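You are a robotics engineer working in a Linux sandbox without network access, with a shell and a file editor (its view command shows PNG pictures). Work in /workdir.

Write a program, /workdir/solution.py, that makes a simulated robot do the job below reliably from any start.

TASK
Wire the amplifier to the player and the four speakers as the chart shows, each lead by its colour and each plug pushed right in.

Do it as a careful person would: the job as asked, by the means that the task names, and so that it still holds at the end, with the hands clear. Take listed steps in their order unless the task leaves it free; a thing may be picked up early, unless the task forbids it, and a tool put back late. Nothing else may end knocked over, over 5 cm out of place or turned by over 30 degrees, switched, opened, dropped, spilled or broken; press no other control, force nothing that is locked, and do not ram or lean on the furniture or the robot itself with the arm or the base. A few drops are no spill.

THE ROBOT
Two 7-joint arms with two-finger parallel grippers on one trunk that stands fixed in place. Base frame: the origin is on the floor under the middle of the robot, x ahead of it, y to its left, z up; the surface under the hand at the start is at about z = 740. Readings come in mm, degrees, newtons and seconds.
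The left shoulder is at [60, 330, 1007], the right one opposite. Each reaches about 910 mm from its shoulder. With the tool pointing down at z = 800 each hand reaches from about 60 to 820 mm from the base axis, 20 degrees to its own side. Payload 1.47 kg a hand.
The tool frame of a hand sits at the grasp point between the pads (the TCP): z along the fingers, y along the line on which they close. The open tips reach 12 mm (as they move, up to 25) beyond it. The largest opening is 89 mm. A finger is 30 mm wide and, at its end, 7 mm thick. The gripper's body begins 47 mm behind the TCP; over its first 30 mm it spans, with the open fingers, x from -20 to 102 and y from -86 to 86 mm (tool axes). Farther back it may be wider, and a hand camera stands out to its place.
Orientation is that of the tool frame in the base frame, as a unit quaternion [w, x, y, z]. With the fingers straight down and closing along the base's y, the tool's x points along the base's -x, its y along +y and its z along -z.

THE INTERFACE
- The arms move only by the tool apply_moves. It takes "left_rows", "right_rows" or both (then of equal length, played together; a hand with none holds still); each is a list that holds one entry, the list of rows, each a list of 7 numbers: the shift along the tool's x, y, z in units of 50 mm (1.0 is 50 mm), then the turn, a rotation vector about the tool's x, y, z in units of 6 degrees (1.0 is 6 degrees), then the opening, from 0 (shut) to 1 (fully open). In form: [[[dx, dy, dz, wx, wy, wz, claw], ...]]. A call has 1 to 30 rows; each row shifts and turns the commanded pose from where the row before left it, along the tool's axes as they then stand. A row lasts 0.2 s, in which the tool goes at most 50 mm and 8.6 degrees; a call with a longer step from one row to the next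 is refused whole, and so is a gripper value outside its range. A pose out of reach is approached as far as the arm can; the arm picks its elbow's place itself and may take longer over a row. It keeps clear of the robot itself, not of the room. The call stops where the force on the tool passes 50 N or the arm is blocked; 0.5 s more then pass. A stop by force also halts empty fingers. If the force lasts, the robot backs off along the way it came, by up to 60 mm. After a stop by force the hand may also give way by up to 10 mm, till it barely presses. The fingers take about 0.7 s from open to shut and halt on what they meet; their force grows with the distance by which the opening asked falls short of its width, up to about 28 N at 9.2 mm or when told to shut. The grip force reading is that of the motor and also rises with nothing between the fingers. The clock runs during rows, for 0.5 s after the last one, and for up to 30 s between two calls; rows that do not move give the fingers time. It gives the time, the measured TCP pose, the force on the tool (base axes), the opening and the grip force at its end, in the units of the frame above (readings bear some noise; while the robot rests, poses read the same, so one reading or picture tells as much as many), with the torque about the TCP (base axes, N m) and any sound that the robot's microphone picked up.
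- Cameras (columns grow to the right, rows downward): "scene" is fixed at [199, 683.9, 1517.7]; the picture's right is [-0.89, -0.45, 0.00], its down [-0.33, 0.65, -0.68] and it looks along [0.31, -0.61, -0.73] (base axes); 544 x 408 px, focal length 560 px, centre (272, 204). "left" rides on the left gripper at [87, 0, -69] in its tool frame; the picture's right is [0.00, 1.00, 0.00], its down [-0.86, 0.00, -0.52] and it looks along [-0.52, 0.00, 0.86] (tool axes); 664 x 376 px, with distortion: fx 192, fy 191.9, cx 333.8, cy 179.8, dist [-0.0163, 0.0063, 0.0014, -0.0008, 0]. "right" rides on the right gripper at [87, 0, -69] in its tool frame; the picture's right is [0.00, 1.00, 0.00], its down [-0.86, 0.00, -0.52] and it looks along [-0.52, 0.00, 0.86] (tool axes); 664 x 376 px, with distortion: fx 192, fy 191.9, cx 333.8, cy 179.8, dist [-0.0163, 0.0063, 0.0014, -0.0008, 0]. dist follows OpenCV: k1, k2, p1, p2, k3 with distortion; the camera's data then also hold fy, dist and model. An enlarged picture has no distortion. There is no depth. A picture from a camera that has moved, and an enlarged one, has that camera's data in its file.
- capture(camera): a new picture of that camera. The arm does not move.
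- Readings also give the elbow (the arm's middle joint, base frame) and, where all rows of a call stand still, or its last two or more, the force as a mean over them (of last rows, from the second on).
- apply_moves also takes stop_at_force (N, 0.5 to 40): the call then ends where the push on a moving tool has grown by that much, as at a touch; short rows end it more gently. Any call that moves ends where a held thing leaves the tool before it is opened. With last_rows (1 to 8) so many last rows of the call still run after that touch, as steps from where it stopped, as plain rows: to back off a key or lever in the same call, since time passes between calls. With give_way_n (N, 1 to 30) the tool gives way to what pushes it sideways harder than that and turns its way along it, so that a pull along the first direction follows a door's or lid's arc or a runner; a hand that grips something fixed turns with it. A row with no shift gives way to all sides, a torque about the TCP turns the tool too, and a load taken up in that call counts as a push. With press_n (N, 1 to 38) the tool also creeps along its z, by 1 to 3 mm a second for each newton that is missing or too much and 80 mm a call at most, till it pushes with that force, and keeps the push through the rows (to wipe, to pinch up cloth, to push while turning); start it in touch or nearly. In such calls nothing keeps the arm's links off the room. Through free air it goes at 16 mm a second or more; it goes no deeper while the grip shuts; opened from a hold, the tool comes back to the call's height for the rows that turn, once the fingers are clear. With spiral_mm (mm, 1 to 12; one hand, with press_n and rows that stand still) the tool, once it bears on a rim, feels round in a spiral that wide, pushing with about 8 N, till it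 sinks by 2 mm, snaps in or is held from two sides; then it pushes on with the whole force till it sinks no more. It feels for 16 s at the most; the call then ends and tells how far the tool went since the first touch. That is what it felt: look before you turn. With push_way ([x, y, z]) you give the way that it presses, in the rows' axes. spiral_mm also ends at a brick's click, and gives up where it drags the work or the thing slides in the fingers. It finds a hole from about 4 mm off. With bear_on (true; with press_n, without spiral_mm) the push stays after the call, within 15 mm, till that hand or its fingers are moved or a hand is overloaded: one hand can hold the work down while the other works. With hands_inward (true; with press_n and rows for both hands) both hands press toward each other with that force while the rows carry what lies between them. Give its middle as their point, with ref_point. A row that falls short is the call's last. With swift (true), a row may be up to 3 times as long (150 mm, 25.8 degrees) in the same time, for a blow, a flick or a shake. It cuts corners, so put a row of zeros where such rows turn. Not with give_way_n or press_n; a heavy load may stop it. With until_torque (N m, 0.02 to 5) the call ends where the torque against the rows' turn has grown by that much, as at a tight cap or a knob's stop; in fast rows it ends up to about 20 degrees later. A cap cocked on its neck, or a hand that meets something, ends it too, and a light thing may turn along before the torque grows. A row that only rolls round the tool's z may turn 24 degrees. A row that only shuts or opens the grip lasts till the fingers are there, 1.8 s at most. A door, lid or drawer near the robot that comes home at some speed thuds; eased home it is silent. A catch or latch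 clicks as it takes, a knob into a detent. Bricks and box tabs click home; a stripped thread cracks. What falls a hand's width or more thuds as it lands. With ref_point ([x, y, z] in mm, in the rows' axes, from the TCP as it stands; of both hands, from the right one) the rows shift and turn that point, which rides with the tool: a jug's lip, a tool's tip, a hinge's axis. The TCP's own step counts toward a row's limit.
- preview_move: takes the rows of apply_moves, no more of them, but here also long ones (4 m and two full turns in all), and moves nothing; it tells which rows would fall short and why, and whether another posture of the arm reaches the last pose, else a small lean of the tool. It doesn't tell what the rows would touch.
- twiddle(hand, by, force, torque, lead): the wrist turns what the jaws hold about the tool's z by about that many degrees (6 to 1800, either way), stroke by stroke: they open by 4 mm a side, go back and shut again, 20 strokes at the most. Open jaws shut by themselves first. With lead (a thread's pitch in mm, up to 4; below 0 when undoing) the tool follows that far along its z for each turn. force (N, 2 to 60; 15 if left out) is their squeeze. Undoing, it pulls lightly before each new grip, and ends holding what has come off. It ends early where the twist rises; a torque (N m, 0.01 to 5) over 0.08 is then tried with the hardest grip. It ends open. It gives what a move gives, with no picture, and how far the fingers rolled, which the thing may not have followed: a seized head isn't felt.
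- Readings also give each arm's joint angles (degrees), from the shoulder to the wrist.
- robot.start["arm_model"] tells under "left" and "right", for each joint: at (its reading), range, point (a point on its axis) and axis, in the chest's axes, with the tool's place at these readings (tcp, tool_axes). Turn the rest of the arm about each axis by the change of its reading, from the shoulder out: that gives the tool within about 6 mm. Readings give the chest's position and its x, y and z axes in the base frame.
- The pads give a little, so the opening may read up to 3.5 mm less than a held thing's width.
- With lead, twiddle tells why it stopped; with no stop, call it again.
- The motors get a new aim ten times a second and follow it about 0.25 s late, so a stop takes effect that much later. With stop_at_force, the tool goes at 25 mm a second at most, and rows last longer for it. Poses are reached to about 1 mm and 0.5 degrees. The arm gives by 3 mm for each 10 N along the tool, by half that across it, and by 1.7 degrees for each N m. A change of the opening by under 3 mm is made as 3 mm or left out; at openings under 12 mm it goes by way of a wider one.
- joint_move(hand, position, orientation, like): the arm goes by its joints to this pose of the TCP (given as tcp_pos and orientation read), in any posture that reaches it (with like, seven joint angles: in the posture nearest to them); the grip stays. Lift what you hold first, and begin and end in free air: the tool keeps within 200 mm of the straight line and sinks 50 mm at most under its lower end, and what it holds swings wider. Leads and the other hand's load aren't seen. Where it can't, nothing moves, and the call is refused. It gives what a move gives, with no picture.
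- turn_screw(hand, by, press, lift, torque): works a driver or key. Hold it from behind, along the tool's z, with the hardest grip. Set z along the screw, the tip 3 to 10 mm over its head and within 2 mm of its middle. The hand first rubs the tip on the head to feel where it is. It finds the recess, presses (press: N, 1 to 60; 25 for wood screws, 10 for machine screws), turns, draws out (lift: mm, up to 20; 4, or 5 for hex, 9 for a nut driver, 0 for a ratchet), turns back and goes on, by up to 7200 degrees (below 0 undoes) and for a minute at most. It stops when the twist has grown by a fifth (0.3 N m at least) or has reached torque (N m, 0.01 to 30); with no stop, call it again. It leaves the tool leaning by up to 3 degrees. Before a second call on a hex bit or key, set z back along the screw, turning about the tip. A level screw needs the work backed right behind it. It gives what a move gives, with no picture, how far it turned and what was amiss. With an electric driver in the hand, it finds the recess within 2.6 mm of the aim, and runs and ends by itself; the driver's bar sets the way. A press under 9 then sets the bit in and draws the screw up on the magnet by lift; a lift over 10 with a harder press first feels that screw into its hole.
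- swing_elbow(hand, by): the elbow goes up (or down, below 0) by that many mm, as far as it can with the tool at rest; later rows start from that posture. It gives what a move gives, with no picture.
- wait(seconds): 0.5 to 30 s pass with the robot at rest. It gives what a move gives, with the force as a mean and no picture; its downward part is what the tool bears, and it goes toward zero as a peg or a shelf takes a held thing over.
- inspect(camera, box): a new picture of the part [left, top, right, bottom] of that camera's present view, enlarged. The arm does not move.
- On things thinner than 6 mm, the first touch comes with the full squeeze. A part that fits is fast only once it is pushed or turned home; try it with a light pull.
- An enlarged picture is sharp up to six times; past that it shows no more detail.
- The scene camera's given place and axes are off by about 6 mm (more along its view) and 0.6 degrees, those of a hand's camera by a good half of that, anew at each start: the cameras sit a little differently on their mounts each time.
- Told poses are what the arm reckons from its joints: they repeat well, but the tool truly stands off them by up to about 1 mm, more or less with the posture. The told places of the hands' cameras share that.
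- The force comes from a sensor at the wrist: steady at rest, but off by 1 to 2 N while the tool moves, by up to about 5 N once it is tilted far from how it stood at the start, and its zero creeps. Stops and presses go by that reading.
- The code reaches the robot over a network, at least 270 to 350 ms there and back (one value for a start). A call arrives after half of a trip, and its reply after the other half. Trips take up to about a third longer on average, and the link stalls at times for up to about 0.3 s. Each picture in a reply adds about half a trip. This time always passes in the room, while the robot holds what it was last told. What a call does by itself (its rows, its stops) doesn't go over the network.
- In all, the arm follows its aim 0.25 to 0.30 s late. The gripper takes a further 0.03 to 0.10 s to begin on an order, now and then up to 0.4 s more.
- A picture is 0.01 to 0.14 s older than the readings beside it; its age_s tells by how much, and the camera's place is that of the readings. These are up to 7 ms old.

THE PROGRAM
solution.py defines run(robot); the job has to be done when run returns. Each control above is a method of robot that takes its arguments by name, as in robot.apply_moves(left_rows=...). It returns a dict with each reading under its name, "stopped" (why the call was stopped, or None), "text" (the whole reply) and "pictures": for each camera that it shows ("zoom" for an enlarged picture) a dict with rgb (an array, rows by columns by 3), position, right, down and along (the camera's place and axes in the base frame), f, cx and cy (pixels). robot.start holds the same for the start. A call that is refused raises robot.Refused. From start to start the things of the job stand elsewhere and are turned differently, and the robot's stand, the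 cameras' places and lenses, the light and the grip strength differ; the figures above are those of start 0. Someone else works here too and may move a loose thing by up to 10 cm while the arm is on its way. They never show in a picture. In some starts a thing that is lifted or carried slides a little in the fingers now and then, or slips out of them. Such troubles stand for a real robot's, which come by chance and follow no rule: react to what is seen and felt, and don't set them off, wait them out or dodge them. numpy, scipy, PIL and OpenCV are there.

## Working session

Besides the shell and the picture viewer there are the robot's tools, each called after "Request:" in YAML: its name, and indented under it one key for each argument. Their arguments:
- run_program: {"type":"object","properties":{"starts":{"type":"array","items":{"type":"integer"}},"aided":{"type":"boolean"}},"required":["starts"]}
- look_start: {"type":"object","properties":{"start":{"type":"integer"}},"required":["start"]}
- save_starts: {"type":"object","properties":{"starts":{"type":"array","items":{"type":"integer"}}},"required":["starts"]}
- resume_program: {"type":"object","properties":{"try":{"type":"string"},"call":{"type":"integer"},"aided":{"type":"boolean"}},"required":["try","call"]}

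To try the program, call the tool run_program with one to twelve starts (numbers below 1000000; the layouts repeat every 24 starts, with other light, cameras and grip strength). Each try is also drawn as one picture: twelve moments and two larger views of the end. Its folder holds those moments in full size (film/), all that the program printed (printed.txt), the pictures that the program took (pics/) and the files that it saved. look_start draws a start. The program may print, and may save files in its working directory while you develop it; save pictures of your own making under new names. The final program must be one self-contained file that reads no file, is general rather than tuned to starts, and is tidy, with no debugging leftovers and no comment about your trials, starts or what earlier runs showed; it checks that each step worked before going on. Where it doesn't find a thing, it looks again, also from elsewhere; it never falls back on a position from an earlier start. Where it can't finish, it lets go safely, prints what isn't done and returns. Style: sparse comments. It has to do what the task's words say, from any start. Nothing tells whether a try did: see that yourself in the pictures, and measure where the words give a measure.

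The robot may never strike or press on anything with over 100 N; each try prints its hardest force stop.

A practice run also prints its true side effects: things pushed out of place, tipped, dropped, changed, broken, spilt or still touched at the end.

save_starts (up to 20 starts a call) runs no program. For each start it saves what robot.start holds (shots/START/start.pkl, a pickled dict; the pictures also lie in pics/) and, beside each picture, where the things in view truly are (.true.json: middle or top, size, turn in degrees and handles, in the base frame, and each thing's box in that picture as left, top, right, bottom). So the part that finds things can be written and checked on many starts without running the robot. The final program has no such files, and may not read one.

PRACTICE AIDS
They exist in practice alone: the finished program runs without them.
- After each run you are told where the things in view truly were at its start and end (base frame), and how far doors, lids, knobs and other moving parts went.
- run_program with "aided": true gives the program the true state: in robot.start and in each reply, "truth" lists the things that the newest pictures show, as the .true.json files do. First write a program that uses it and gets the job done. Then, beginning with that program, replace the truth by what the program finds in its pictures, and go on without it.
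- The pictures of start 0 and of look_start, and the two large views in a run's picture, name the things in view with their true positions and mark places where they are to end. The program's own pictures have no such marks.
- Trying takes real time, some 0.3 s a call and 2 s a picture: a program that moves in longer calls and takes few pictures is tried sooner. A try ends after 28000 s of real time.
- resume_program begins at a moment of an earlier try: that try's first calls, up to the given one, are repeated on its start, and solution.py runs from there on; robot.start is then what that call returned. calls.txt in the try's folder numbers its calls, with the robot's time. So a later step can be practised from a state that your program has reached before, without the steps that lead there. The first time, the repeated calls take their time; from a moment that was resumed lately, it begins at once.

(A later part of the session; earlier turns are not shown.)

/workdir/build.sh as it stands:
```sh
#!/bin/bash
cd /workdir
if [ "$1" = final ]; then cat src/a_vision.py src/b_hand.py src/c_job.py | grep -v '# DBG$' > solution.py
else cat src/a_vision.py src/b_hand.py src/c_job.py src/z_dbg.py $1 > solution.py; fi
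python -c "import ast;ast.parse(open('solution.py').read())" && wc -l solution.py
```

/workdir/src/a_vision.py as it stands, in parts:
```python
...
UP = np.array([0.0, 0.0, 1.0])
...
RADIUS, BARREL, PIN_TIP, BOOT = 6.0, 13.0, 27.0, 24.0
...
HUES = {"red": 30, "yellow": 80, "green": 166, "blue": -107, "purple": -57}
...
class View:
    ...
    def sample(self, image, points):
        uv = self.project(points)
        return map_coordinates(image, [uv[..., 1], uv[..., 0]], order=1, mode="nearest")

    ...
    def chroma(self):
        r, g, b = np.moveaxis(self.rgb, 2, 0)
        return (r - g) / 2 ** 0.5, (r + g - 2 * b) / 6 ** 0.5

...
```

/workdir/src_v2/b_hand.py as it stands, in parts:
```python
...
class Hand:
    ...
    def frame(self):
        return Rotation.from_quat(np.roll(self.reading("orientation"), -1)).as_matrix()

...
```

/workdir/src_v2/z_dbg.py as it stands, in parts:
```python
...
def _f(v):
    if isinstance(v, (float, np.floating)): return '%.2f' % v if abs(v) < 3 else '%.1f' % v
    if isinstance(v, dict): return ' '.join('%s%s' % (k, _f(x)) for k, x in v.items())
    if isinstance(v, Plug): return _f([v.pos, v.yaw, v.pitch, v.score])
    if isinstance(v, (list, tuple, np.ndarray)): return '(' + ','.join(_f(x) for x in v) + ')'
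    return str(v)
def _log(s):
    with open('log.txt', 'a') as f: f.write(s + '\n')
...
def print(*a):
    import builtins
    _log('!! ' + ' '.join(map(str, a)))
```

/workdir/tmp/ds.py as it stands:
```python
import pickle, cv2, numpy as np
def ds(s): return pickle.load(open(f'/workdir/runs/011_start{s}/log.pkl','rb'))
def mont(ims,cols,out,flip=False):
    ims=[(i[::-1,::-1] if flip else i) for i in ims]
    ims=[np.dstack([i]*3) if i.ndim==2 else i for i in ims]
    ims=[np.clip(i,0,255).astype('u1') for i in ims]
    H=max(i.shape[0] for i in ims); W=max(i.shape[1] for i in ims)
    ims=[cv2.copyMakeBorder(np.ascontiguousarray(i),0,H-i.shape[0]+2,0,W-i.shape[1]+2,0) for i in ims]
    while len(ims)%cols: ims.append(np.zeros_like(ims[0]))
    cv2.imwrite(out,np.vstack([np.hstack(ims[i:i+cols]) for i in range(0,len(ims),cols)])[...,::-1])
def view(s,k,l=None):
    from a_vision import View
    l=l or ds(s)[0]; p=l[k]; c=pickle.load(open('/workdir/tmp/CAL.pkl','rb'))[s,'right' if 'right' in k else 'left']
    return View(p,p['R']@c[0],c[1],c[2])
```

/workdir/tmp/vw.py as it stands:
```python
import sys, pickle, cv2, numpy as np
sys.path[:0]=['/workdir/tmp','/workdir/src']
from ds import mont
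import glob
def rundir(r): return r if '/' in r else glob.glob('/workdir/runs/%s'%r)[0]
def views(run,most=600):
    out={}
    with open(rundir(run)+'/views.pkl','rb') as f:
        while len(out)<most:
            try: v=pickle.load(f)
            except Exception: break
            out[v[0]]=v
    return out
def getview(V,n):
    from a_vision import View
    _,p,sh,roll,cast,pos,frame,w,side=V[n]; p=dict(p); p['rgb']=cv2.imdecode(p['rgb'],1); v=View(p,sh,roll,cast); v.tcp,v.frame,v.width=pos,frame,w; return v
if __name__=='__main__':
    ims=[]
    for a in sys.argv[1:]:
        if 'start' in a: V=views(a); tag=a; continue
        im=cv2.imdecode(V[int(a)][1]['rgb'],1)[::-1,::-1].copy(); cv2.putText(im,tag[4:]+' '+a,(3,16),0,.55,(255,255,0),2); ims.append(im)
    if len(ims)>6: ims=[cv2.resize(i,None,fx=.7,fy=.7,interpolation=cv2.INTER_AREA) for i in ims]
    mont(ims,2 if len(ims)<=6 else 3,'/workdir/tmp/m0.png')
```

View /workdir/tmp/m0.png

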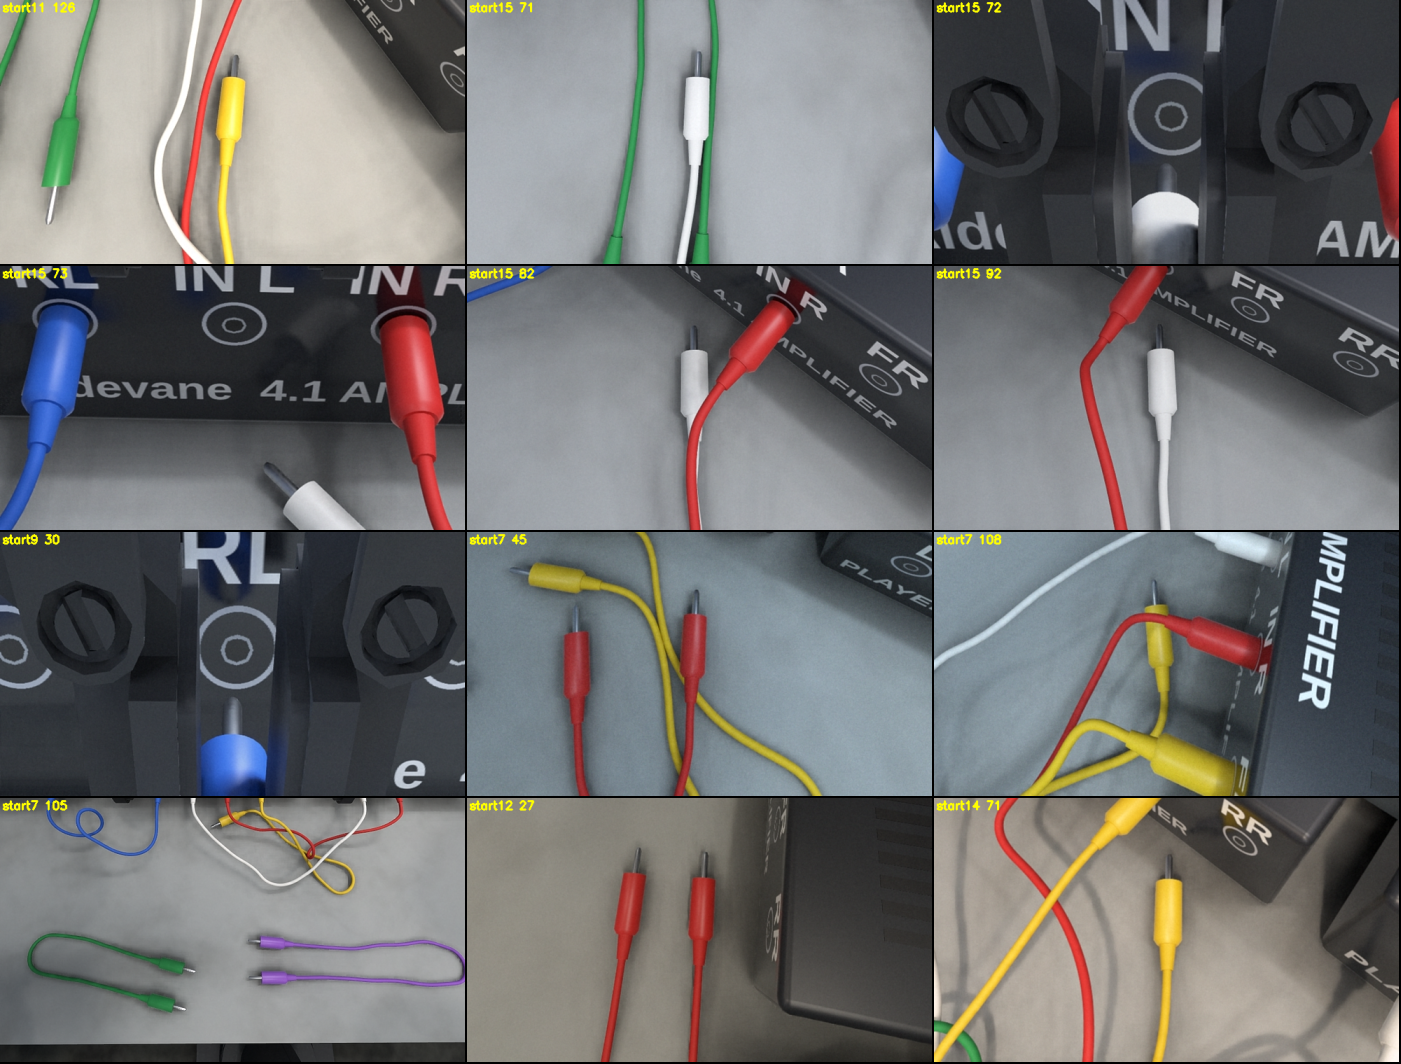

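```bash
cd /workdir && awk -F'[ :]' '1' runs/020_start11/calls.txt | grep -n -E " 9(0[5-9]|1[0-9]|2[0-2])(\.[0-9])? ?s" | cut -c1-160 | head -12; head -3 runs/020_start11/calls.txt | cut -c1-160; rm -rf runs/020_start11/pics; cat tmp/only.py | head -20; du -sh runs; df -h /workdir | tail -1
```

```text
467:467 906.1 s apply_moves
468:468 906.4 s inspect
469:469 909.4 s apply_moves
470:470 911.9 s apply_moves
471:471 916.3 s apply_moves
472:472 917.5 s apply_moves
473:473 918.9 s apply_moves
474:474 920.7 s apply_moves
475:475 921.0 s inspect
476:476 921.7 s inspect
1 2.1 s apply_moves
2 3.2 s apply_moves
3 6.5 s joint_move
_run = Job.run
def _short(self):
    for hand in self.hands[::-1]:
        self.use(hand).calibrate()
    self.survey()
    self.attempt(self.line_up, ROW)
    for c in ('blue', 'blue', 'red', 'red'): self.attempt(self.connect, c, 0)
    note('real', _time.time() - _T0)
Job.run = _short
4.1G	runs
/dev/vda        252G  5.5G   76G   7% /
```

```bash
cd /workdir && cat > tmp/x_hook.py <<'EOF'
def run(robot):
    r = robot.start
    def show(tag, r):
        _log('%s %s F%s w%s %s' % (tag, _f(r['left_tcp_pos']), _f(r['left_ft_force']), r['left_grip_width'], r['stopped']))
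    def pics(tag):
        p = robot.inspect(camera='left', box=[230, 90, 440, 290])['pictures']['zoom']['rgb']
        Image.fromarray(p).save('h_%s.png' % tag)
    show('start', r); pics('0')
    op = 21.2 / 88.9
    for i in range(1, 7):
        r = robot.apply_moves(left_rows=[[[0, 0, -0.1, 0, 0, 0, op]] * 4], stop_at_force=2.5)
        show('up%d' % i, r); pics(str(i))
        if r['stopped']: break
    r = robot.apply_moves(left_rows=[[[0, 0, 0, 0, 0, 0, 50 / 88.9]] * 3]); show('open', r); pics('7')
    for i in range(4):
        r = robot.apply_moves(left_rows=[[[0, 0, -0.1, 0, 0, 0, 50 / 88.9]] * 8], stop_at_force=2.5)
        show('up', r)
        if r['stopped']: break
    pics('8')
EOF
./build.sh tmp/x_hook.py
```

```text
1294 solution.py
```

Request:
resume_program:
  try: "020_start11"
  call: 472

```text
start 11: the program ran to its end; ended at 940 s after 16 calls; force stops 0; side effects: none; picture: runs/021_start11/film.png
truly, at the start (base frame, mm): white audio lead middle [451.0, 398.0, 743.0]; white jack plug middle [442.0, 299.0, 746.0], turned -112.0 degrees; white jack plug middle [407.0, 308.0, 746.0], turned 164.0 degrees; red audio lead middle [478.0, 59.0, 747.0]; red jack plug middle [520.0, 149.0, 746.0], turned -16.0 degrees; red jack plug middle [485.0, 159.0, 746.0], turned 166.0 degrees; green audio lead middle [446.0, 287.0, 743.0]; green jack plug middle [415.0, 194.0, 746.0], turned 151.0 degrees; green jack plug middle [384.0, 211.0, 746.0], turned 151.0 degrees; blue audio lead middle [526.0, 358.0, 743.0]; blue jack plug middle [527.0, 258.0, 746.0], turned 159.0 degrees; blue jack plug middle [494.0, 271.0, 746.0], turned -21.0 degrees; yellow audio lead middle [469.0, -47.0, 742.0]; yellow jack plug middle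 [456.0, 65.0, 746.0], turned 16.0 degrees; yellow jack plug middle [421.0, 55.0, 746.0], turned -164.0 degrees; purple audio lead middle [367.0, -43.0, 742.0]
truly, at the end (base frame, mm): white audio lead middle [497.0, 152.0, 762.0]; white jack plug middle [572.0, 253.0, 785.0], turned 91.0 degrees; white jack plug middle [574.0, 61.0, 785.0], turned -90.0 degrees; red audio lead middle [511.0, 110.0, 777.0]; red jack plug middle [574.0, 17.0, 785.0], turned -70.0 degrees; red jack plug middle [573.0, 211.0, 785.0], turned -91.0 degrees; green audio lead middle [448.0, 287.0, 743.0]; green jack plug middle [420.0, 193.0, 746.0], turned -27.0 degrees; green jack plug middle [383.0, 211.0, 746.0], turned -29.0 degrees; blue audio lead middle [484.0, 350.0, 767.0]; blue jack plug middle [574.0, 421.0, 785.0], turned 91.0 degrees; blue jack plug middle [572.0, 296.0, 785.0], turned 91.0 degrees; yellow audio lead middle [468.0, 8.0, 758.0]; yellow jack plug middle [574.0, -77.0, 785.0], turned 84.0 degrees; yellow jack plug middle [543.0, 141.0, 749.0], turned -104.0 degrees; purple audio lead middle [365.0, -43.0, 742.0]
```

```bash
cd /workdir && cat runs/021_start11/log.txt && python - <<'EOF'
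import sys,glob,cv2
sys.path[:0]=['/workdir/tmp','/workdir/src']
from ds import mont
from PIL import Image
import numpy as np
ims=[]
for f in sorted(glob.glob('runs/021_start11/h_*.png')):
    im=np.array(Image.open(f).convert('RGB'))[::-1,::-1].copy(); im=cv2.resize(im,None,fx=.7,fy=.7,interpolation=cv2.INTER_AREA); cv2.putText(im,f[-7:-4],(3,16),0,.55,(255,255,0),2); ims.append(im)
mont(ims,3,'tmp/m0.png'); print(len(ims),ims[0].shape)
EOF
```

```text
start (519.7,146.3,769.4) F(0.30,0.30,0.50) w21.2 None
up1 (519.7,146.4,789.5) F(0.10,0.40,-0.10) w21.2 None
up2 (520.3,147.1,809.0) F(0.50,1.60,-1.50) w21.6 None
up3 (520.2,146.1,828.6) F(0.20,1.30,-1.20) w21.6 None
up4 (520.4,146.4,843.2) F(0.30,1.00,-1.90) w21.6 stopped in row 4 (left hand): the force on the tool changed by as much as was asked; the commanded pose now lies on the row's line, as far along as the tool got
open (520.4,146.5,842.9) F(0.30,0.30,-0.20) w49.3 None
up (520.0,146.1,883.4) F(-0.10,0.20,-0.10) w49.7 None
up (520.0,146.3,924.0) F(0.40,0.20,-0.10) w49.7 None
up (520.0,146.3,963.3) F(0.20,0.10,0.00) w49.7 None
up (519.9,146.6,1004.0) F(0.10,0.60,0.10) w49.7 None
7 (264, 465, 3)
```

View /workdir/tmp/m0.png

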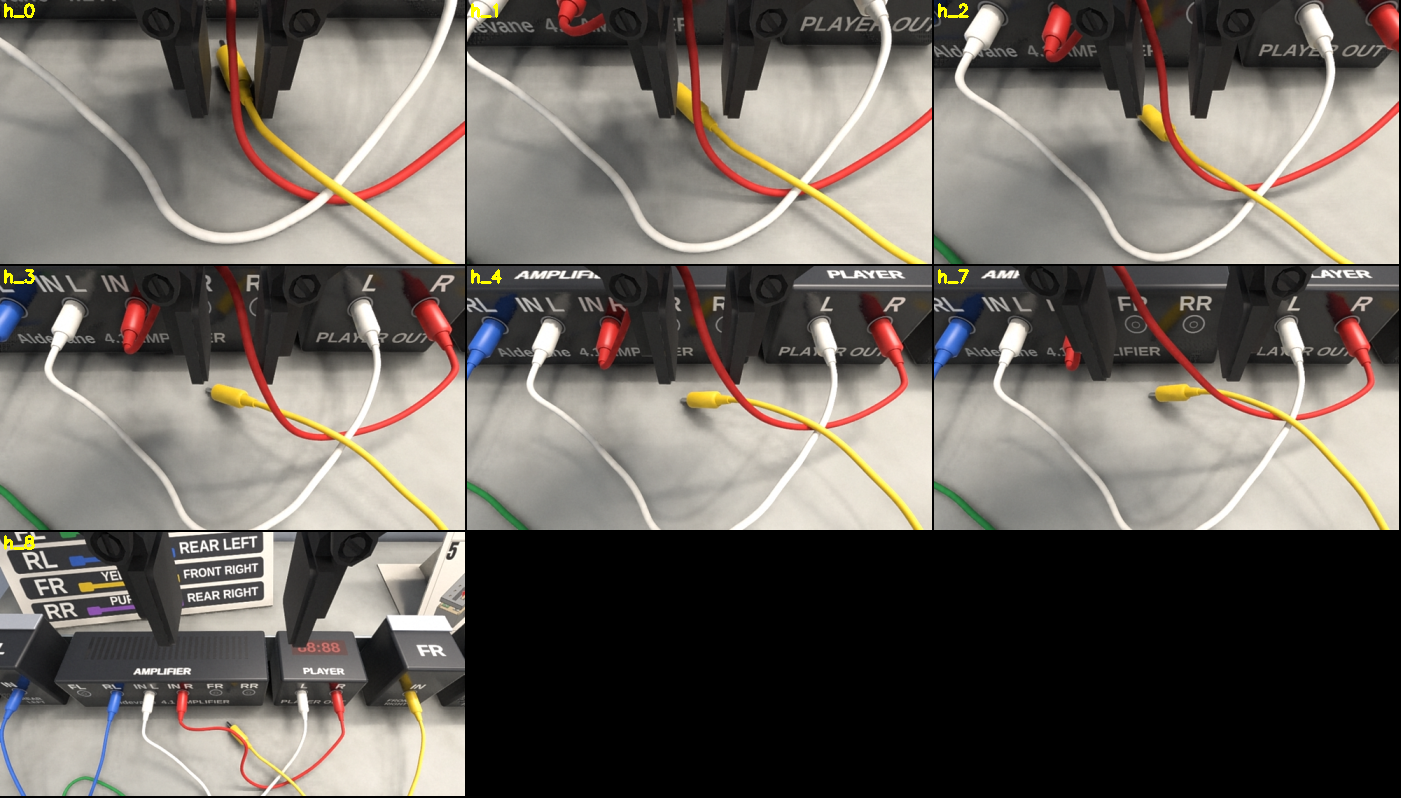

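```bash
cd /workdir && cat > tmp/sliptest.py <<'EOF'
import sys,re,glob,numpy as np
sys.path[:0]=['/workdir/tmp','/workdir/src']
from vw import views,getview
from a_vision import *
def be(view, colour, top, way, offsets,k):
    a, b = view.chroma()
    hue = np.radians(HUES.get(colour, 0))
    image = view.grey if colour == "white" else a * np.cos(hue) + b * np.sin(hue) + k*view.grey
    across = np.array([-2.8, -2.2, 2.2, 2.8])[:, None]
    rim = top + across * np.cross(UP, way) - across ** 2 / (2 * RADIUS) * UP
    before, after = (view.sample(image, rim + (offsets[:, None, None] + d) * way).mean(1) for d in (-0.8, 0.8))
    drop = (before - after) / (np.abs(before).max() + 5)
    i=drop.argmax(); far=np.abs(offsets-offsets[i])>2.5
    return offsets[i], drop.max(), drop[far].max()
res=[]
for d in sorted(glob.glob('runs/0[12][09]_*')):
    run=d[5:]
    if not run[:3] in('019','020'): continue
    V=views(run,260); L=open(d+'/log.txt').read().split('\n')
    for i,l in enumerate(L):
        w=l.split()
        if len(w)>2 and w[1]=='measure': c=w[2]
        if len(w)>2 and w[1]=='held': held=np.array(eval(w[2]))
        if len(w)>2 and w[1]=='sight':
            n=int(L[i-1].split()[1])
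            if n not in V: continue
            v=getview(V,n); top=v.tcp+v.frame@(held-(BARREL,0,RADIUS))
            r=[be(v,c,top,-v.frame[:,0],np.arange(-10,12,.2),k) for k in (0,.3,.6)]
            res.append((run,n,c,r))
for k in range(3):
    a=np.array([r[3][k] for r in res]); print(k,len(a),np.round(np.percentile(a[:,0],[0,2,50,98,100]),1),'clear',np.round(np.percentile(a[:,1],[0,2,50]),2),'ratio',np.round(np.percentile(a[:,2]/a[:,1],[50,95,100]),2))
for run,n,c,r in res:
    if max(abs(x[0]-r[1][0]) for x in r)>0.7 or r[1][2]/r[1][1]>0.6: print(run,n,c,np.round(r,2).tolist())
EOF
python tmp/sliptest.py; cat runs/019_*/log.txt runs/020_start[2-9]/log.txt runs/020_start1[2-5]/log.txt | grep -o "{'stop_at_force': [0-9.]*}.\{0,14\}" | sed 's/\[.stopped.*/STOP/' | sort | uniq -c
```

```text
0 198 [-9.8 -3.  -1.2  1.4  2. ] clear [0.5  0.62 0.9 ] ratio [0.04 0.42 0.69]
1 198 [-6.2 -3.  -1.2  1.   1.8] clear [0.43 0.57 0.79] ratio [0.18 0.42 0.69]
2 198 [-6.2 -3.  -1.2  1.   1.8] clear [0.45 0.57 0.74] ratio [0.28 0.59 0.81]
019_start4 63 white [[-1.2, 0.66, 0.44], [-1.2, 0.66, 0.44], [-1.2, 0.66, 0.44]]
019_start4 71 white [[-1.6, 0.67, 0.41], [-1.6, 0.67, 0.41], [-1.6, 0.67, 0.41]]
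020_start11 61 white [[-2.0, 0.66, 0.46], [-2.0, 0.66, 0.46], [-2.0, 0.66, 0.46]]
020_start11 107 yellow [[-9.8, 0.5, 0.3], [-1.8, 0.43, 0.27], [-1.8, 0.52, 0.17]]
     16 {'stop_at_force': 10} 
     70 {'stop_at_force': 10} STOP
     12 {'stop_at_force': 16} 
     56 {'stop_at_force': 3} 
     20 {'stop_at_force': 3} STOP
    243 {'stop_at_force': 4} 
     40 {'stop_at_force': 4} STOP
    355 {'stop_at_force': 5} 
      6 {'stop_at_force': 5} STOP
    770 {'stop_at_force': 6} 
      2 {'stop_at_force': 6} STOP
     70 {'stop_at_force': 8} 
```

```bash
cd /workdir && cat runs/019_*/log.txt runs/020_start[2-9]/log.txt runs/020_start1[2-5]/log.txt | grep -E "'stop_at_force': [345]\}.*stopped" | sed -E 's/.* n([0-9]+) aim.* at\([^,]*,[^,]*,([^)]*)\).*force.: ([0-9]).*row ([0-9]+).*/f\3:\4\/\1@\2/' | sort | tr '\n' ' '; echo; cat runs/019_*/log.txt runs/020_start[2-9]/log.txt runs/020_start1[2-5]/log.txt | grep "'stop_at_force': 6} $" | sed -E 's/.* F\(([^)]*)\).*/\1/' | python -c "
import sys,numpy as np
a=np.array([eval(l) for l in sys.stdin]); n=np.linalg.norm(a,axis=1); print(len(a),np.percentile(n,[50,90,99,100]))"; cp -r src src_v3; sed -n '/def search/,/def pair_up/p' src/c_job.py | head -5
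```

```text
f3:1/1@772.8 f3:15/15@770.0 f3:15/15@774.0 f3:15/16@776.9 f3:16/16@766.2 f3:16/16@766.2 f3:16/16@767.0 f3:16/16@767.6 f3:16/16@768.7 f3:16/16@768.8 f3:16/16@768.8 f3:16/16@770.7 f3:16/16@771.0 f3:16/16@771.5 f3:16/16@772.6 f3:16/16@774.2 f3:16/16@776.1 f3:16/16@776.1 f3:2/8@802.8 f3:3/9@807.5 f4:3/8@799.0 f4:4/8@785.5 f4:4/8@795.0 f4:6/8@777.1 f4:6/8@777.3 f4:7/8@779.8 f4:7/8@782.1 f4:7/8@810.2 f4:8/8@767.3 f4:8/8@767.7 f4:8/8@768.2 f4:8/8@768.2 f4:8/8@768.2 f4:8/8@768.2 f4:8/8@768.3 f4:8/8@768.3 f4:8/8@768.3 f4:8/8@768.6 f4:8/8@768.6 f4:8/8@768.7 f4:8/8@768.7 f4:8/8@768.7 f4:8/8@768.9 f4:8/8@769.0 f4:8/8@770.1 f4:8/8@770.3 f4:8/8@770.8 f4:8/8@770.9 f4:8/8@771.0 f4:8/8@771.2 f4:8/8@771.3 f4:8/8@771.9 f4:8/8@772.4 f4:8/8@772.8 f4:8/8@773.2 f4:8/8@773.3 f4:8/8@779.0 f4:8/8@779.4 f4:8/8@782.2 f4:8/8@809.4 f5:17/17@802.5 f5:18/18@796.6 f5:4/9@803.3 f5:4/9@811.4 f5:5/22@829.7 f5:7/18@770.7 
770 [0.6164414  1.1045361  1.75917309 5.31695402]
    def search(self, colour, wanted):
        """The loose plugs of a lead and a view of the table round them."""
        x, y = self.line - 150, self.devices["AMPLIFIER"].y - 50
        places = [(x, y), (x - 70, y), (x, y + 230), (x, y - 230), (x - 70, y + 250), (x - 70, y - 250)]
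        if colour in self.last_seen:
```

```bash
cd /workdir; cat build.sh; wc -l src/*; cat src/a_vision.py
```

```text
#!/bin/bash
cd /workdir
if [ "$1" = final ]; then cat src/a_vision.py src/b_hand.py src/c_job.py | grep -v '# DBG$' > solution.py
else cat src/a_vision.py src/b_hand.py src/c_job.py src/z_dbg.py $1 > solution.py; fi
python -c "import ast;ast.parse(open('solution.py').read())" && wc -l solution.py
  410 src/a_vision.py
  214 src/b_hand.py
  623 src/c_job.py
   28 src/z_dbg.py
 1275 total
"""Wire the amplifier to the player and the four speakers. Units: mm, degrees, newtons."""
from dataclasses import dataclass
from functools import cached_property, lru_cache
from itertools import product

import cv2
import numpy as np
from PIL import Image, ImageDraw, ImageFont
from scipy.ndimage import map_coordinates, maximum_filter1d
from scipy.spatial.transform import Rotation

TABLE = 740.0
SOCKET_Z = TABLE + 45
DEPTH = 80.0
UP = np.array([0.0, 0.0, 1.0])

# A plug, measured from the middle of its barrel.
RADIUS, BARREL, PIN_TIP, BOOT = 6.0, 13.0, 27.0, 24.0

SPEAKERS = ("FL", "RL", "FR", "RR")
WIDTH = {"AMPLIFIER": 260.0, "PLAYER": 100.0, **dict.fromkeys(SPEAKERS, 70.0)}
HEIGHT = {"AMPLIFIER": 72.0, "PLAYER": 72.0, **dict.fromkeys(SPEAKERS, 100.0)}

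# The chart: each lead's two sockets, as (device, offset to the left of its middle).
CHART = {
    "blue": (("AMPLIFIER", 63.0), ("RL", 0.0)),
    "red": (("AMPLIFIER", -21.0), ("PLAYER", -22.0)),
    "white": (("AMPLIFIER", 21.0), ("PLAYER", 22.0)),
    "yellow": (("AMPLIFIER", -63.0), ("FR", 0.0)),
    "green": (("AMPLIFIER", 105.0), ("FL", 0.0)),
    "purple": (("AMPLIFIER", -105.0), ("RR", 0.0)),
}
HUES = {"red": 30, "yellow": 80, "green": 166, "blue": -107, "purple": -57}


# ---------------------------------------------------------------- geometry

def wrap(angle):
    return (angle + 180) % 360 - 180


def unit(v):
    return v / np.linalg.norm(v, axis=-1, keepdims=True)


def heading(yaw, pitch=0.0):
    yaw, pitch = np.broadcast_arrays(np.radians(yaw), np.radians(pitch))
    return np.stack([np.cos(yaw) * np.cos(pitch), np.sin(yaw) * np.cos(pitch), np.sin(pitch)], -1)


def left_of(yaw):
    return heading(np.add(yaw, 90))


def box(xs, ys, zs):
    return np.array([(x, y, z) for x in xs for y in ys for z in zs], float)


def climb(score, start, spread, rounds=8, count=160):
    """Maximise a vectorised score near start (cross-entropy method)."""
    rng = np.random.default_rng(0)
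    best, mean, spread = np.array(start, float), np.array(start, float), np.array(spread, float)
    for _ in range(rounds):
        trials = np.vstack([best, mean, mean + spread * rng.standard_normal((count, len(mean)))])
        values = score(trials)
        elite = trials[np.argsort(-values)[:count // 10]]
        best, mean, spread = elite[0], elite.mean(0), 0.7 * elite.std(0) + 0.3 * spread
    return best, values.max()


@dataclass
class Device:
    name: str
    x: float  # x, y: the middle of the face that bears the sockets
    y: float
    yaw: float

    def point(self, back=0.0, left=0.0, z=TABLE):
        back, left, z = (np.asarray(v, float)[..., None] for v in (back, left, z))
        return np.array([self.x, self.y, 0]) + back * heading(self.yaw) + left * left_of(self.yaw) + z * UP

    def corners(self, z=TABLE):
        half = WIDTH[self.name] / 2
        return self.point([0, 0, DEPTH, DEPTH], [-half, half, half, -half], z)

    def distance(self, points):
        """Level distance from the footprint, negative inside it."""
        d = points - self.point(DEPTH / 2)
        out = np.abs(np.stack([d @ heading(self.yaw), d @ left_of(self.yaw)], -1))
        out -= [DEPTH / 2, WIDTH[self.name] / 2]
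        return np.linalg.norm(np.maximum(out, 0), axis=-1) + np.minimum(out.max(-1), 0)


@dataclass
class Plug:
    pos: np.ndarray
    yaw: float
    pitch: float = 0.0
    score: float = 0.0

    def point(self, ahead, left=0.0):
        ahead, left = (np.asarray(v, float)[..., None] for v in (ahead, left))
        return self.pos + ahead * heading(self.yaw, self.pitch) + left * left_of(self.yaw)

    def strip(self, aheads, lefts):
        return self.point(aheads[:, None], lefts)

    def distance(self, points):
        """Level distance from the barrel, the pin or the boot, negative inside them."""
        ahead, side = (points - self.pos) @ heading(self.yaw), np.abs((points - self.pos) @ left_of(self.yaw))
        parts = ((-BARREL - 2, BARREL, RADIUS), (BARREL, PIN_TIP, 1.8), (-BOOT, -BARREL, 3.0))
        return np.min([np.max([rear - ahead, ahead - front, side - radius], 0) for rear, front, radius in parts], 0)


# ------------------------------------------------------------------ vision

class View:
    """An undistorted picture with its camera's pose."""

    def __init__(self, picture, shift=(0, 0, 0), turn=(0, 0, 0), cast=(1, 1, 1)):
        self.rgb = cv2.GaussianBlur(np.float32(picture["rgb"]) / np.float32(cast), (0, 0), 0.7)
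        self.grey = self.rgb.mean(2)
        self.origin = np.array(picture["position"]) + shift
        axes = np.array([picture[k] for k in ("right", "down", "along")]).T
        self.axes = axes @ Rotation.from_rotvec(turn, degrees=True).as_matrix()
        self.f = picture["f"]
        self.centre = np.array([picture["cx"], picture["cy"]]) - 0.5
        self.open = np.ones(self.grey.shape, "f4")

    def hide(self, points):
        """Leave what the hull of these points covers out of the search for leads."""
        uv = np.clip(self.project(points), -3000, 3000)
        cv2.fillConvexPoly(self.open, cv2.convexHull(np.int32(uv)), 0)

    def project(self, points):
        d = (points - self.origin) @ self.axes
        return self.f * d[..., :2] / np.maximum(d[..., 2:], 1) + self.centre

    def sees(self, points):
        uv = self.project(points)
        return ((uv > 1) & (uv < np.array(self.grey.shape[::-1]) - 2)).all(-1)

    def sample(self, image, points):
        uv = self.project(points)
        return map_coordinates(image, [uv[..., 1], uv[..., 0]], order=1, mode="nearest")

    def plan(self, image, xs, ys, z):
        """The image as it would lie on a level plane: rows along x, columns along y."""
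        grid = np.stack(np.broadcast_arrays(xs[:, None], ys[None], z), -1)
        uv = np.float32(self.project(grid))
        return cv2.remap(image, uv[..., 0], uv[..., 1], cv2.INTER_LINEAR)

    def along_ray(self, point, z):
        d = point - self.origin
        return self.origin + d * (z - self.origin[2]) / d[2]

    def chroma(self):
        r, g, b = np.moveaxis(self.rgb, 2, 0)
        return (r - g) / 2 ** 0.5, (r + g - 2 * b) / 6 ** 0.5

    @cached_property
    def background(self):
        """Brightness of the table round each pixel."""
        usual = np.percentile(self.grey, 75)
        bare = np.where((self.grey < 0.45 * usual) | (np.hypot(*self.chroma()) > 0.2 * usual), usual, self.grey)
        small = np.uint8(np.clip(cv2.resize(bare, None, fx=0.2, fy=0.2, interpolation=cv2.INTER_AREA), 0, 255))
        smooth = cv2.GaussianBlur(np.float32(cv2.medianBlur(small, max(int(self.f / 14) | 1, 25))), (0, 0), 2)
        return np.maximum(cv2.resize(smooth, self.grey.shape[::-1]), 0.6 * usual)

    def clutter(self):
        """1 where something other than bare table shows."""
        level = self.background
        odd = (np.hypot(*self.chroma()) > 0.15 * level) | (np.abs(self.grey / level - 1) > 0.28)
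        return np.float32(odd | (self.open < 1))

    def ink(self, colour):
        """How much each pixel looks like that lead, from about 0 to 1."""
        a, b = self.chroma()
        size, level = np.hypot(a, b), self.background
        if colour == "white":
            plain = np.clip(2 - size / level / 0.1, 0, 1)
            return np.clip((self.grey / level - 1) / 0.3, -0.3, 1) * plain * self.open
        off = np.abs(wrap(np.degrees(np.arctan2(b, a)) - HUES[colour]))
        return np.clip(size / level / 0.35, 0, 1) * np.clip((24 - off) / 10, 0, 1) * self.open

    def inks(self, colours):
        """1 where any of these leads shows."""
        return np.float32(np.max([self.ink(colour) for colour in colours], 0) > 0.6)


def finger_outline(width):
    """Points just inside and just outside the open fingers' outline, in the tool frame."""
    h = width / 2
    edges = (((15, h + 3, 11), (15, h + 6, 11), (0.6, 0, 0.7)),
             ((-9, h, 11), (10, h, 11), (0, -0.8, 0.3)),
             ((-14.8, h, 1), (-14.8, h, 8), (0, -0.9, 0)),
             ((15.6, h + 7, -3), (15.6, h + 7, 9), (0, 0.9, 0)))
    points = np.vstack([np.linspace(a, b, 10) for a, b, _ in edges])
    normals = np.repeat([n for _, _, n in edges], 10, 0)
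    points, normals = (np.vstack([v, v * [1, -1, 1]]) for v in (points, normals))
    return points, normals


def fit_camera(picture, tcp, frame, width):
    """From where a camera's own fingers show: its true offset (tool frame), its roll, its colour cast,
    and the contrast of the faintest edge."""
    view = View(picture)
    points, normals = (v @ frame.T for v in finger_outline(width))
    level = np.percentile(view.grey, 75)

    def contrast(trials, reach):
        seen = tcp + points - (trials[:, :3] @ frame.T)[:, None] - view.origin
        seen -= np.radians(trials[:, 3, None, None]) * np.cross(view.axes[:, 2], seen)
        step = [view.sample(view.grey, view.origin + seen + k * reach * normals) for k in (1, -1)]
        return np.clip((step[0] - step[1]) / level, -0.2, 0.8)

    grid = np.mgrid[-12:13:1.5, -12:13:1.5, -14:15:1.5, 0:1].reshape(4, -1).T
    best = grid[contrast(grid, 1.5).mean(1).argmax()]
    best, _ = climb(lambda t: contrast(t, 0.8).mean(1), best, (1, 1, 1, 0.3))
    best, _ = climb(lambda t: contrast(t, 0.35).mean(1), best, (0.4, 0.4, 0.4, 0.2))
    table = view.rgb[(view.grey > 0.8 * level) & (view.grey < 1.1 * level)]
    cast = np.median(table / table.mean(1, keepdims=True), 0)
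    return best[:3], (0, 0, best[3]), cast, contrast(best[None], 0.6).reshape(8, -1).mean(1).min()


def lettering(text, width, height):
    canvas = Image.new("L", (800, 160))
    ImageDraw.Draw(canvas).text((20, 20), text, 255, ImageFont.load_default(100), stroke_width=3)
    return np.float32(canvas.crop(canvas.getbbox()).resize((width, height), Image.LANCZOS)) / 255


@lru_cache(None)
def top_pattern(name):
    """A device's top, at 1 pixel a mm: rows run back from the face, columns to the left."""
    speaker = name in SPEAKERS
    top = np.zeros((4 * 76, 4 * 64) if speaker else (4 * 28, 4 * 88), "f4")
    top[4 * 56:] = 0.7
    text = lettering(name, *{"AMPLIFIER": (276, 38), "PLAYER": (198, 38)}.get(name, (112, 64)))
    row, col = (105 if speaker else 58) - text.shape[0] // 2, (top.shape[1] - text.shape[1]) // 2 - 3 * speaker
    top[row:row + text.shape[0], col:col + text.shape[1]] = text[::-1, ::-1]
    return cv2.resize(cv2.GaussianBlur(top, (0, 0), 2.5), None, fx=0.25, fy=0.25, interpolation=cv2.INTER_AREA)


def fit_device(view, guess, label_only=False):
    """Refine a device's place by its top. Also gives the match, 1 at best."""
    top = top_pattern(guess.name)
    back, left = np.indices(top.shape) + np.array([0.5, 0.5 - top.shape[1] / 2])[:, None, None]
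    busy = np.abs(cv2.Laplacian(cv2.blur(top, (3, 3)), -1)) > 0.005
    keep = (busy | (np.arange(top.size).reshape(top.shape) % 5 == 0)) & (back > 4)
    if label_only:
        keep = (np.abs(back - 26) < 11) & (np.abs(left) < 18)
    back, left, model = back[keep], left[keep], unit(top[keep] - top[keep].mean())
    z = TABLE + HEIGHT[guess.name]

    def score(trials):
        seen = view.sample(view.grey, np.array([Device(guess.name, *t).point(back, left, z) for t in trials]))
        seen -= seen.mean(1, keepdims=True)
        return seen @ model / (np.linalg.norm(seen, axis=1) + 1)

    best, quality = climb(score, (guess.x, guess.y, guess.yaw), (0.8, 0.8, 1.5), 6, 50)
    return Device(guess.name, *best), quality


def match_turned(plan, pattern, anchor, yaws, count, normalise=False):
    """The best matches of a pattern in a plan, as (value, row, column, yaw) of its anchor pixel."""
    reach = int(np.hypot(*np.maximum(anchor, np.subtract(pattern.shape, anchor)))) + 1
    best, best_yaw = np.full(plan.shape, -9, "f4"), np.zeros(plan.shape)
    for yaw in yaws:
        turn = cv2.getRotationMatrix2D(anchor[::-1], yaw, 1)
        turn[:, 2] += reach - np.array(anchor[::-1])
        kernel, mask = (cv2.warpAffine(a, turn, (2 * reach + 1,) * 2) for a in (pattern, np.ones_like(pattern)))
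        value = cv2.filter2D(plan, -1, kernel)
        if normalise:
            mean, square = (cv2.filter2D(a, -1, mask / pattern.size) for a in (plan, plan ** 2))
            value = (value / pattern.size - mean * pattern.mean()) / pattern.std()
            value /= np.sqrt(np.maximum(square - mean ** 2, 200))
        best_yaw[value > best] = yaw
        best = np.maximum(best, value)
    found = []
    for _ in range(count):
        row, col = np.unravel_index(best.argmax(), best.shape)
        found.append((float(best[row, col]), row, col, best_yaw[row, col]))
        cv2.circle(best, (int(col), int(row)), 30 if normalise else 11, -9, -1)
    return found


def find_devices(view, xs, ys):
    """The devices whose tops show whole in the view: name -> (device, match)."""
    found = {}
    for kind in ("AMPLIFIER", "PLAYER", "RL"):
        top, z = top_pattern(kind), TABLE + HEIGHT[kind]
        anchor = ((top.shape[0] - 1) / 2, (top.shape[1] - 1) / 2)
        yaws, count = (range(-48, 49, 8), 4) if kind in SPEAKERS else (range(-30, 31, 4), 2)
        for value, row, col, yaw in match_turned(view.plan(view.grey, xs, ys, z), top, anchor, yaws, count, True):
            if value < 0.55:
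                break
            x, y, _ = np.array([xs[row], ys[col], 0]) - top.shape[0] / 2 * heading(yaw)
            device, quality = fit_device(view, Device(kind, x, y, yaw))
            if kind in SPEAKERS and quality > 0.7:
                labels = {name: fit_device(view, Device(name, device.x, device.y, device.yaw), True)[1]
                          for name in SPEAKERS}
                device.name = max(labels, key=labels.get)
                device, quality = fit_device(view, device)
                quality = min(quality, labels[device.name])
            whole = view.sees(device.point([5, 5, top.shape[0] - 12], [-30, 30, 0], z)).all()
            if whole and quality > max(0.76, found.get(device.name, (0, 0))[1]):
                found[device.name] = device, quality
    return found


@lru_cache(None)
def plug_pattern():
    ahead, side = np.mgrid[-40:31, -15:16]
    side = np.abs(side)
    parts = ((1.0, (np.abs(ahead) <= 12) & (side <= 4)),
             (0.25, (ahead <= -16) & (ahead >= -32) & (side <= 1)),
             (-0.6, (np.abs(ahead) <= 12) & (side >= 10) & (side <= 12)),
             (-0.3, (ahead <= -19) & (ahead >= -30) & (side >= 6) & (side <= 8)),
             (-0.6, (ahead >= 19) & (ahead <= 26) & (side <= 6)))
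    return np.float32(sum(weight * part / part.sum() for weight, part in parts))


def find_plugs(view, colour, xs, ys):
    """Things shaped like a plug of that colour, best first, placed as if they lay on the table."""
    z = TABLE + RADIUS
    plan = view.plan(view.ink(colour), xs, ys, z) * (0.86 if colour == "white" else 1)
    plugs = []
    for value, row, col, yaw in match_turned(plan, plug_pattern(), (40, 15), range(0, 360, 10), 6):
        plug = Plug(np.array([xs[row], ys[col], z]), wrap(yaw), 0.0, value)
        if value > 0.72 and all(other.distance(plug.pos) > 3 for other in plugs):
            plugs.append(plug)
    return plugs


def lies_under(view, colour, plug):
    """Whether another lead crosses over the plug: it then shows on the plug and on both sides of it."""
    points = plug.strip(np.arange(-BOOT - 10, PIN_TIP + 10), (9, 0, -9))
    left, middle, right = view.sample(view.inks(set(CHART) - {colour}), points).T
    flanks = np.minimum(maximum_filter1d(left, 21), maximum_filter1d(right, 21))
    return np.minimum(middle, flanks)[10:-10].max() > 0.5


def barrel_outline(origin, trials):
    """Points on the barrel's outline as seen from origin, and the way out at each."""
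    pos, axis = trials[:, None, :3], heading(trials[:, 3], trials[:, 4])[:, None]
    sight = unit(pos - origin)
    side = unit(np.cross(axis, sight))
    rise = np.cross(axis, side) * np.sign((axis * sight).sum(-1, keepdims=True))
    along = np.linspace(-11, 11, 10)[:, None]
    front, rear = np.linspace(-0.8, 0.8, 10)[:, None], np.array([-0.8, -0.72, 0.72, 0.8])[:, None]
    parts = [(along * axis + k * RADIUS * side, k * side) for k in (1, -1)]
    for end, across in ((1, front), (-1, rear)):
        rim = RADIUS * (across * side + end * np.sqrt(1 - across ** 2) * rise)
        parts.append((end * BARREL * axis + rim, end * axis))
    return (pos + np.concatenate([p for p, _ in parts], 1),
            np.concatenate([np.broadcast_to(n, p.shape) for p, n in parts], 1))


def fit_plug(views, colour, guess, spread):
    inks = [view.ink(colour) for view in views]

    def score(trials, reach):
        total = -0.0002 * np.abs(trials[:, 4])
        for view, ink in zip(views, inks):
            points, out = barrel_outline(view.origin, trials)
            total += (view.sample(ink, points - reach * out) - view.sample(ink, points + reach * out)).mean(1)
        return total / len(views)

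    best, _ = climb(lambda t: score(t, 1.6), (*guess.pos, guess.yaw, guess.pitch), spread)
    best, quality = climb(lambda t: score(t, 0.6), best, 0.35 * np.array(spread))
    return Plug(best[:3], wrap(best[3]), best[4], quality)


def crossing(lines):
    """The point nearest to lines given as (point, direction)."""
    weights = [np.eye(3) - np.outer(unit(d), unit(d)) for _, d in lines]
    return np.linalg.solve(sum(weights), sum(w @ p for w, (p, _) in zip(weights, lines)))


def fit_socket(view, guess, yaw, visible=None):
    """The middle of the ring near guess, on its level, and how clearly it shows.
    Without a test of what is visible, only the arc that a plug would leave free counts."""
    angles = np.linspace(0, 2 * np.pi, 48, endpoint=False)[:, None]
    spokes = np.cos(angles) * left_of(yaw) + np.sin(angles) * UP
    spokes, radii = np.vstack([spokes, spokes[::3]]), np.repeat([8.1, 2.8], [48, 16])[:, None]
    arc = (radii[:, 0] > RADIUS) & (spokes[:, 2] > -0.6)
    steps = np.array([heading(yaw), left_of(yaw)])
    image = np.log(view.grey + 10)

    def score(trials):
        middle = guess + (trials @ steps)[:, None]
        inner, ring, outer = (view.sample(image, middle + (radii + d) * spokes) for d in (-1.2, 0, 1.2))
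        weight = visible(middle + radii * spokes) if visible else arc
        return (np.clip(ring - np.maximum(inner, outer), -0.1, 0.25) * weight).sum(-1) / (weight.sum(-1) + 8) / 0.25

    grid = np.mgrid[-12:12.1:0.6, -8:8.1:0.5].reshape(2, -1).T
    best, quality = climb(score, grid[score(grid).argmax()], (0.5, 0.4), 3, 60)
    return guess + best @ steps, quality


def barrel_end(view, colour, top, way, offsets):
    """How far along way from top the barrel's colour ends, seen against a dark panel."""
    a, b = view.chroma()
    hue = np.radians(HUES.get(colour, 0))
    image = view.grey if colour == "white" else a * np.cos(hue) + b * np.sin(hue)
    across = np.array([-2.8, -2.2, 2.2, 2.8])[:, None]
    rim = top + across * np.cross(UP, way) - across ** 2 / (2 * RADIUS) * UP
    before, after = (view.sample(image, rim + (offsets[:, None, None] + d) * way).mean(1) for d in (-0.8, 0.8))
    drop = (before - after) / (np.abs(before).max() + 5)
    return offsets[drop.argmax()], drop.max()
```

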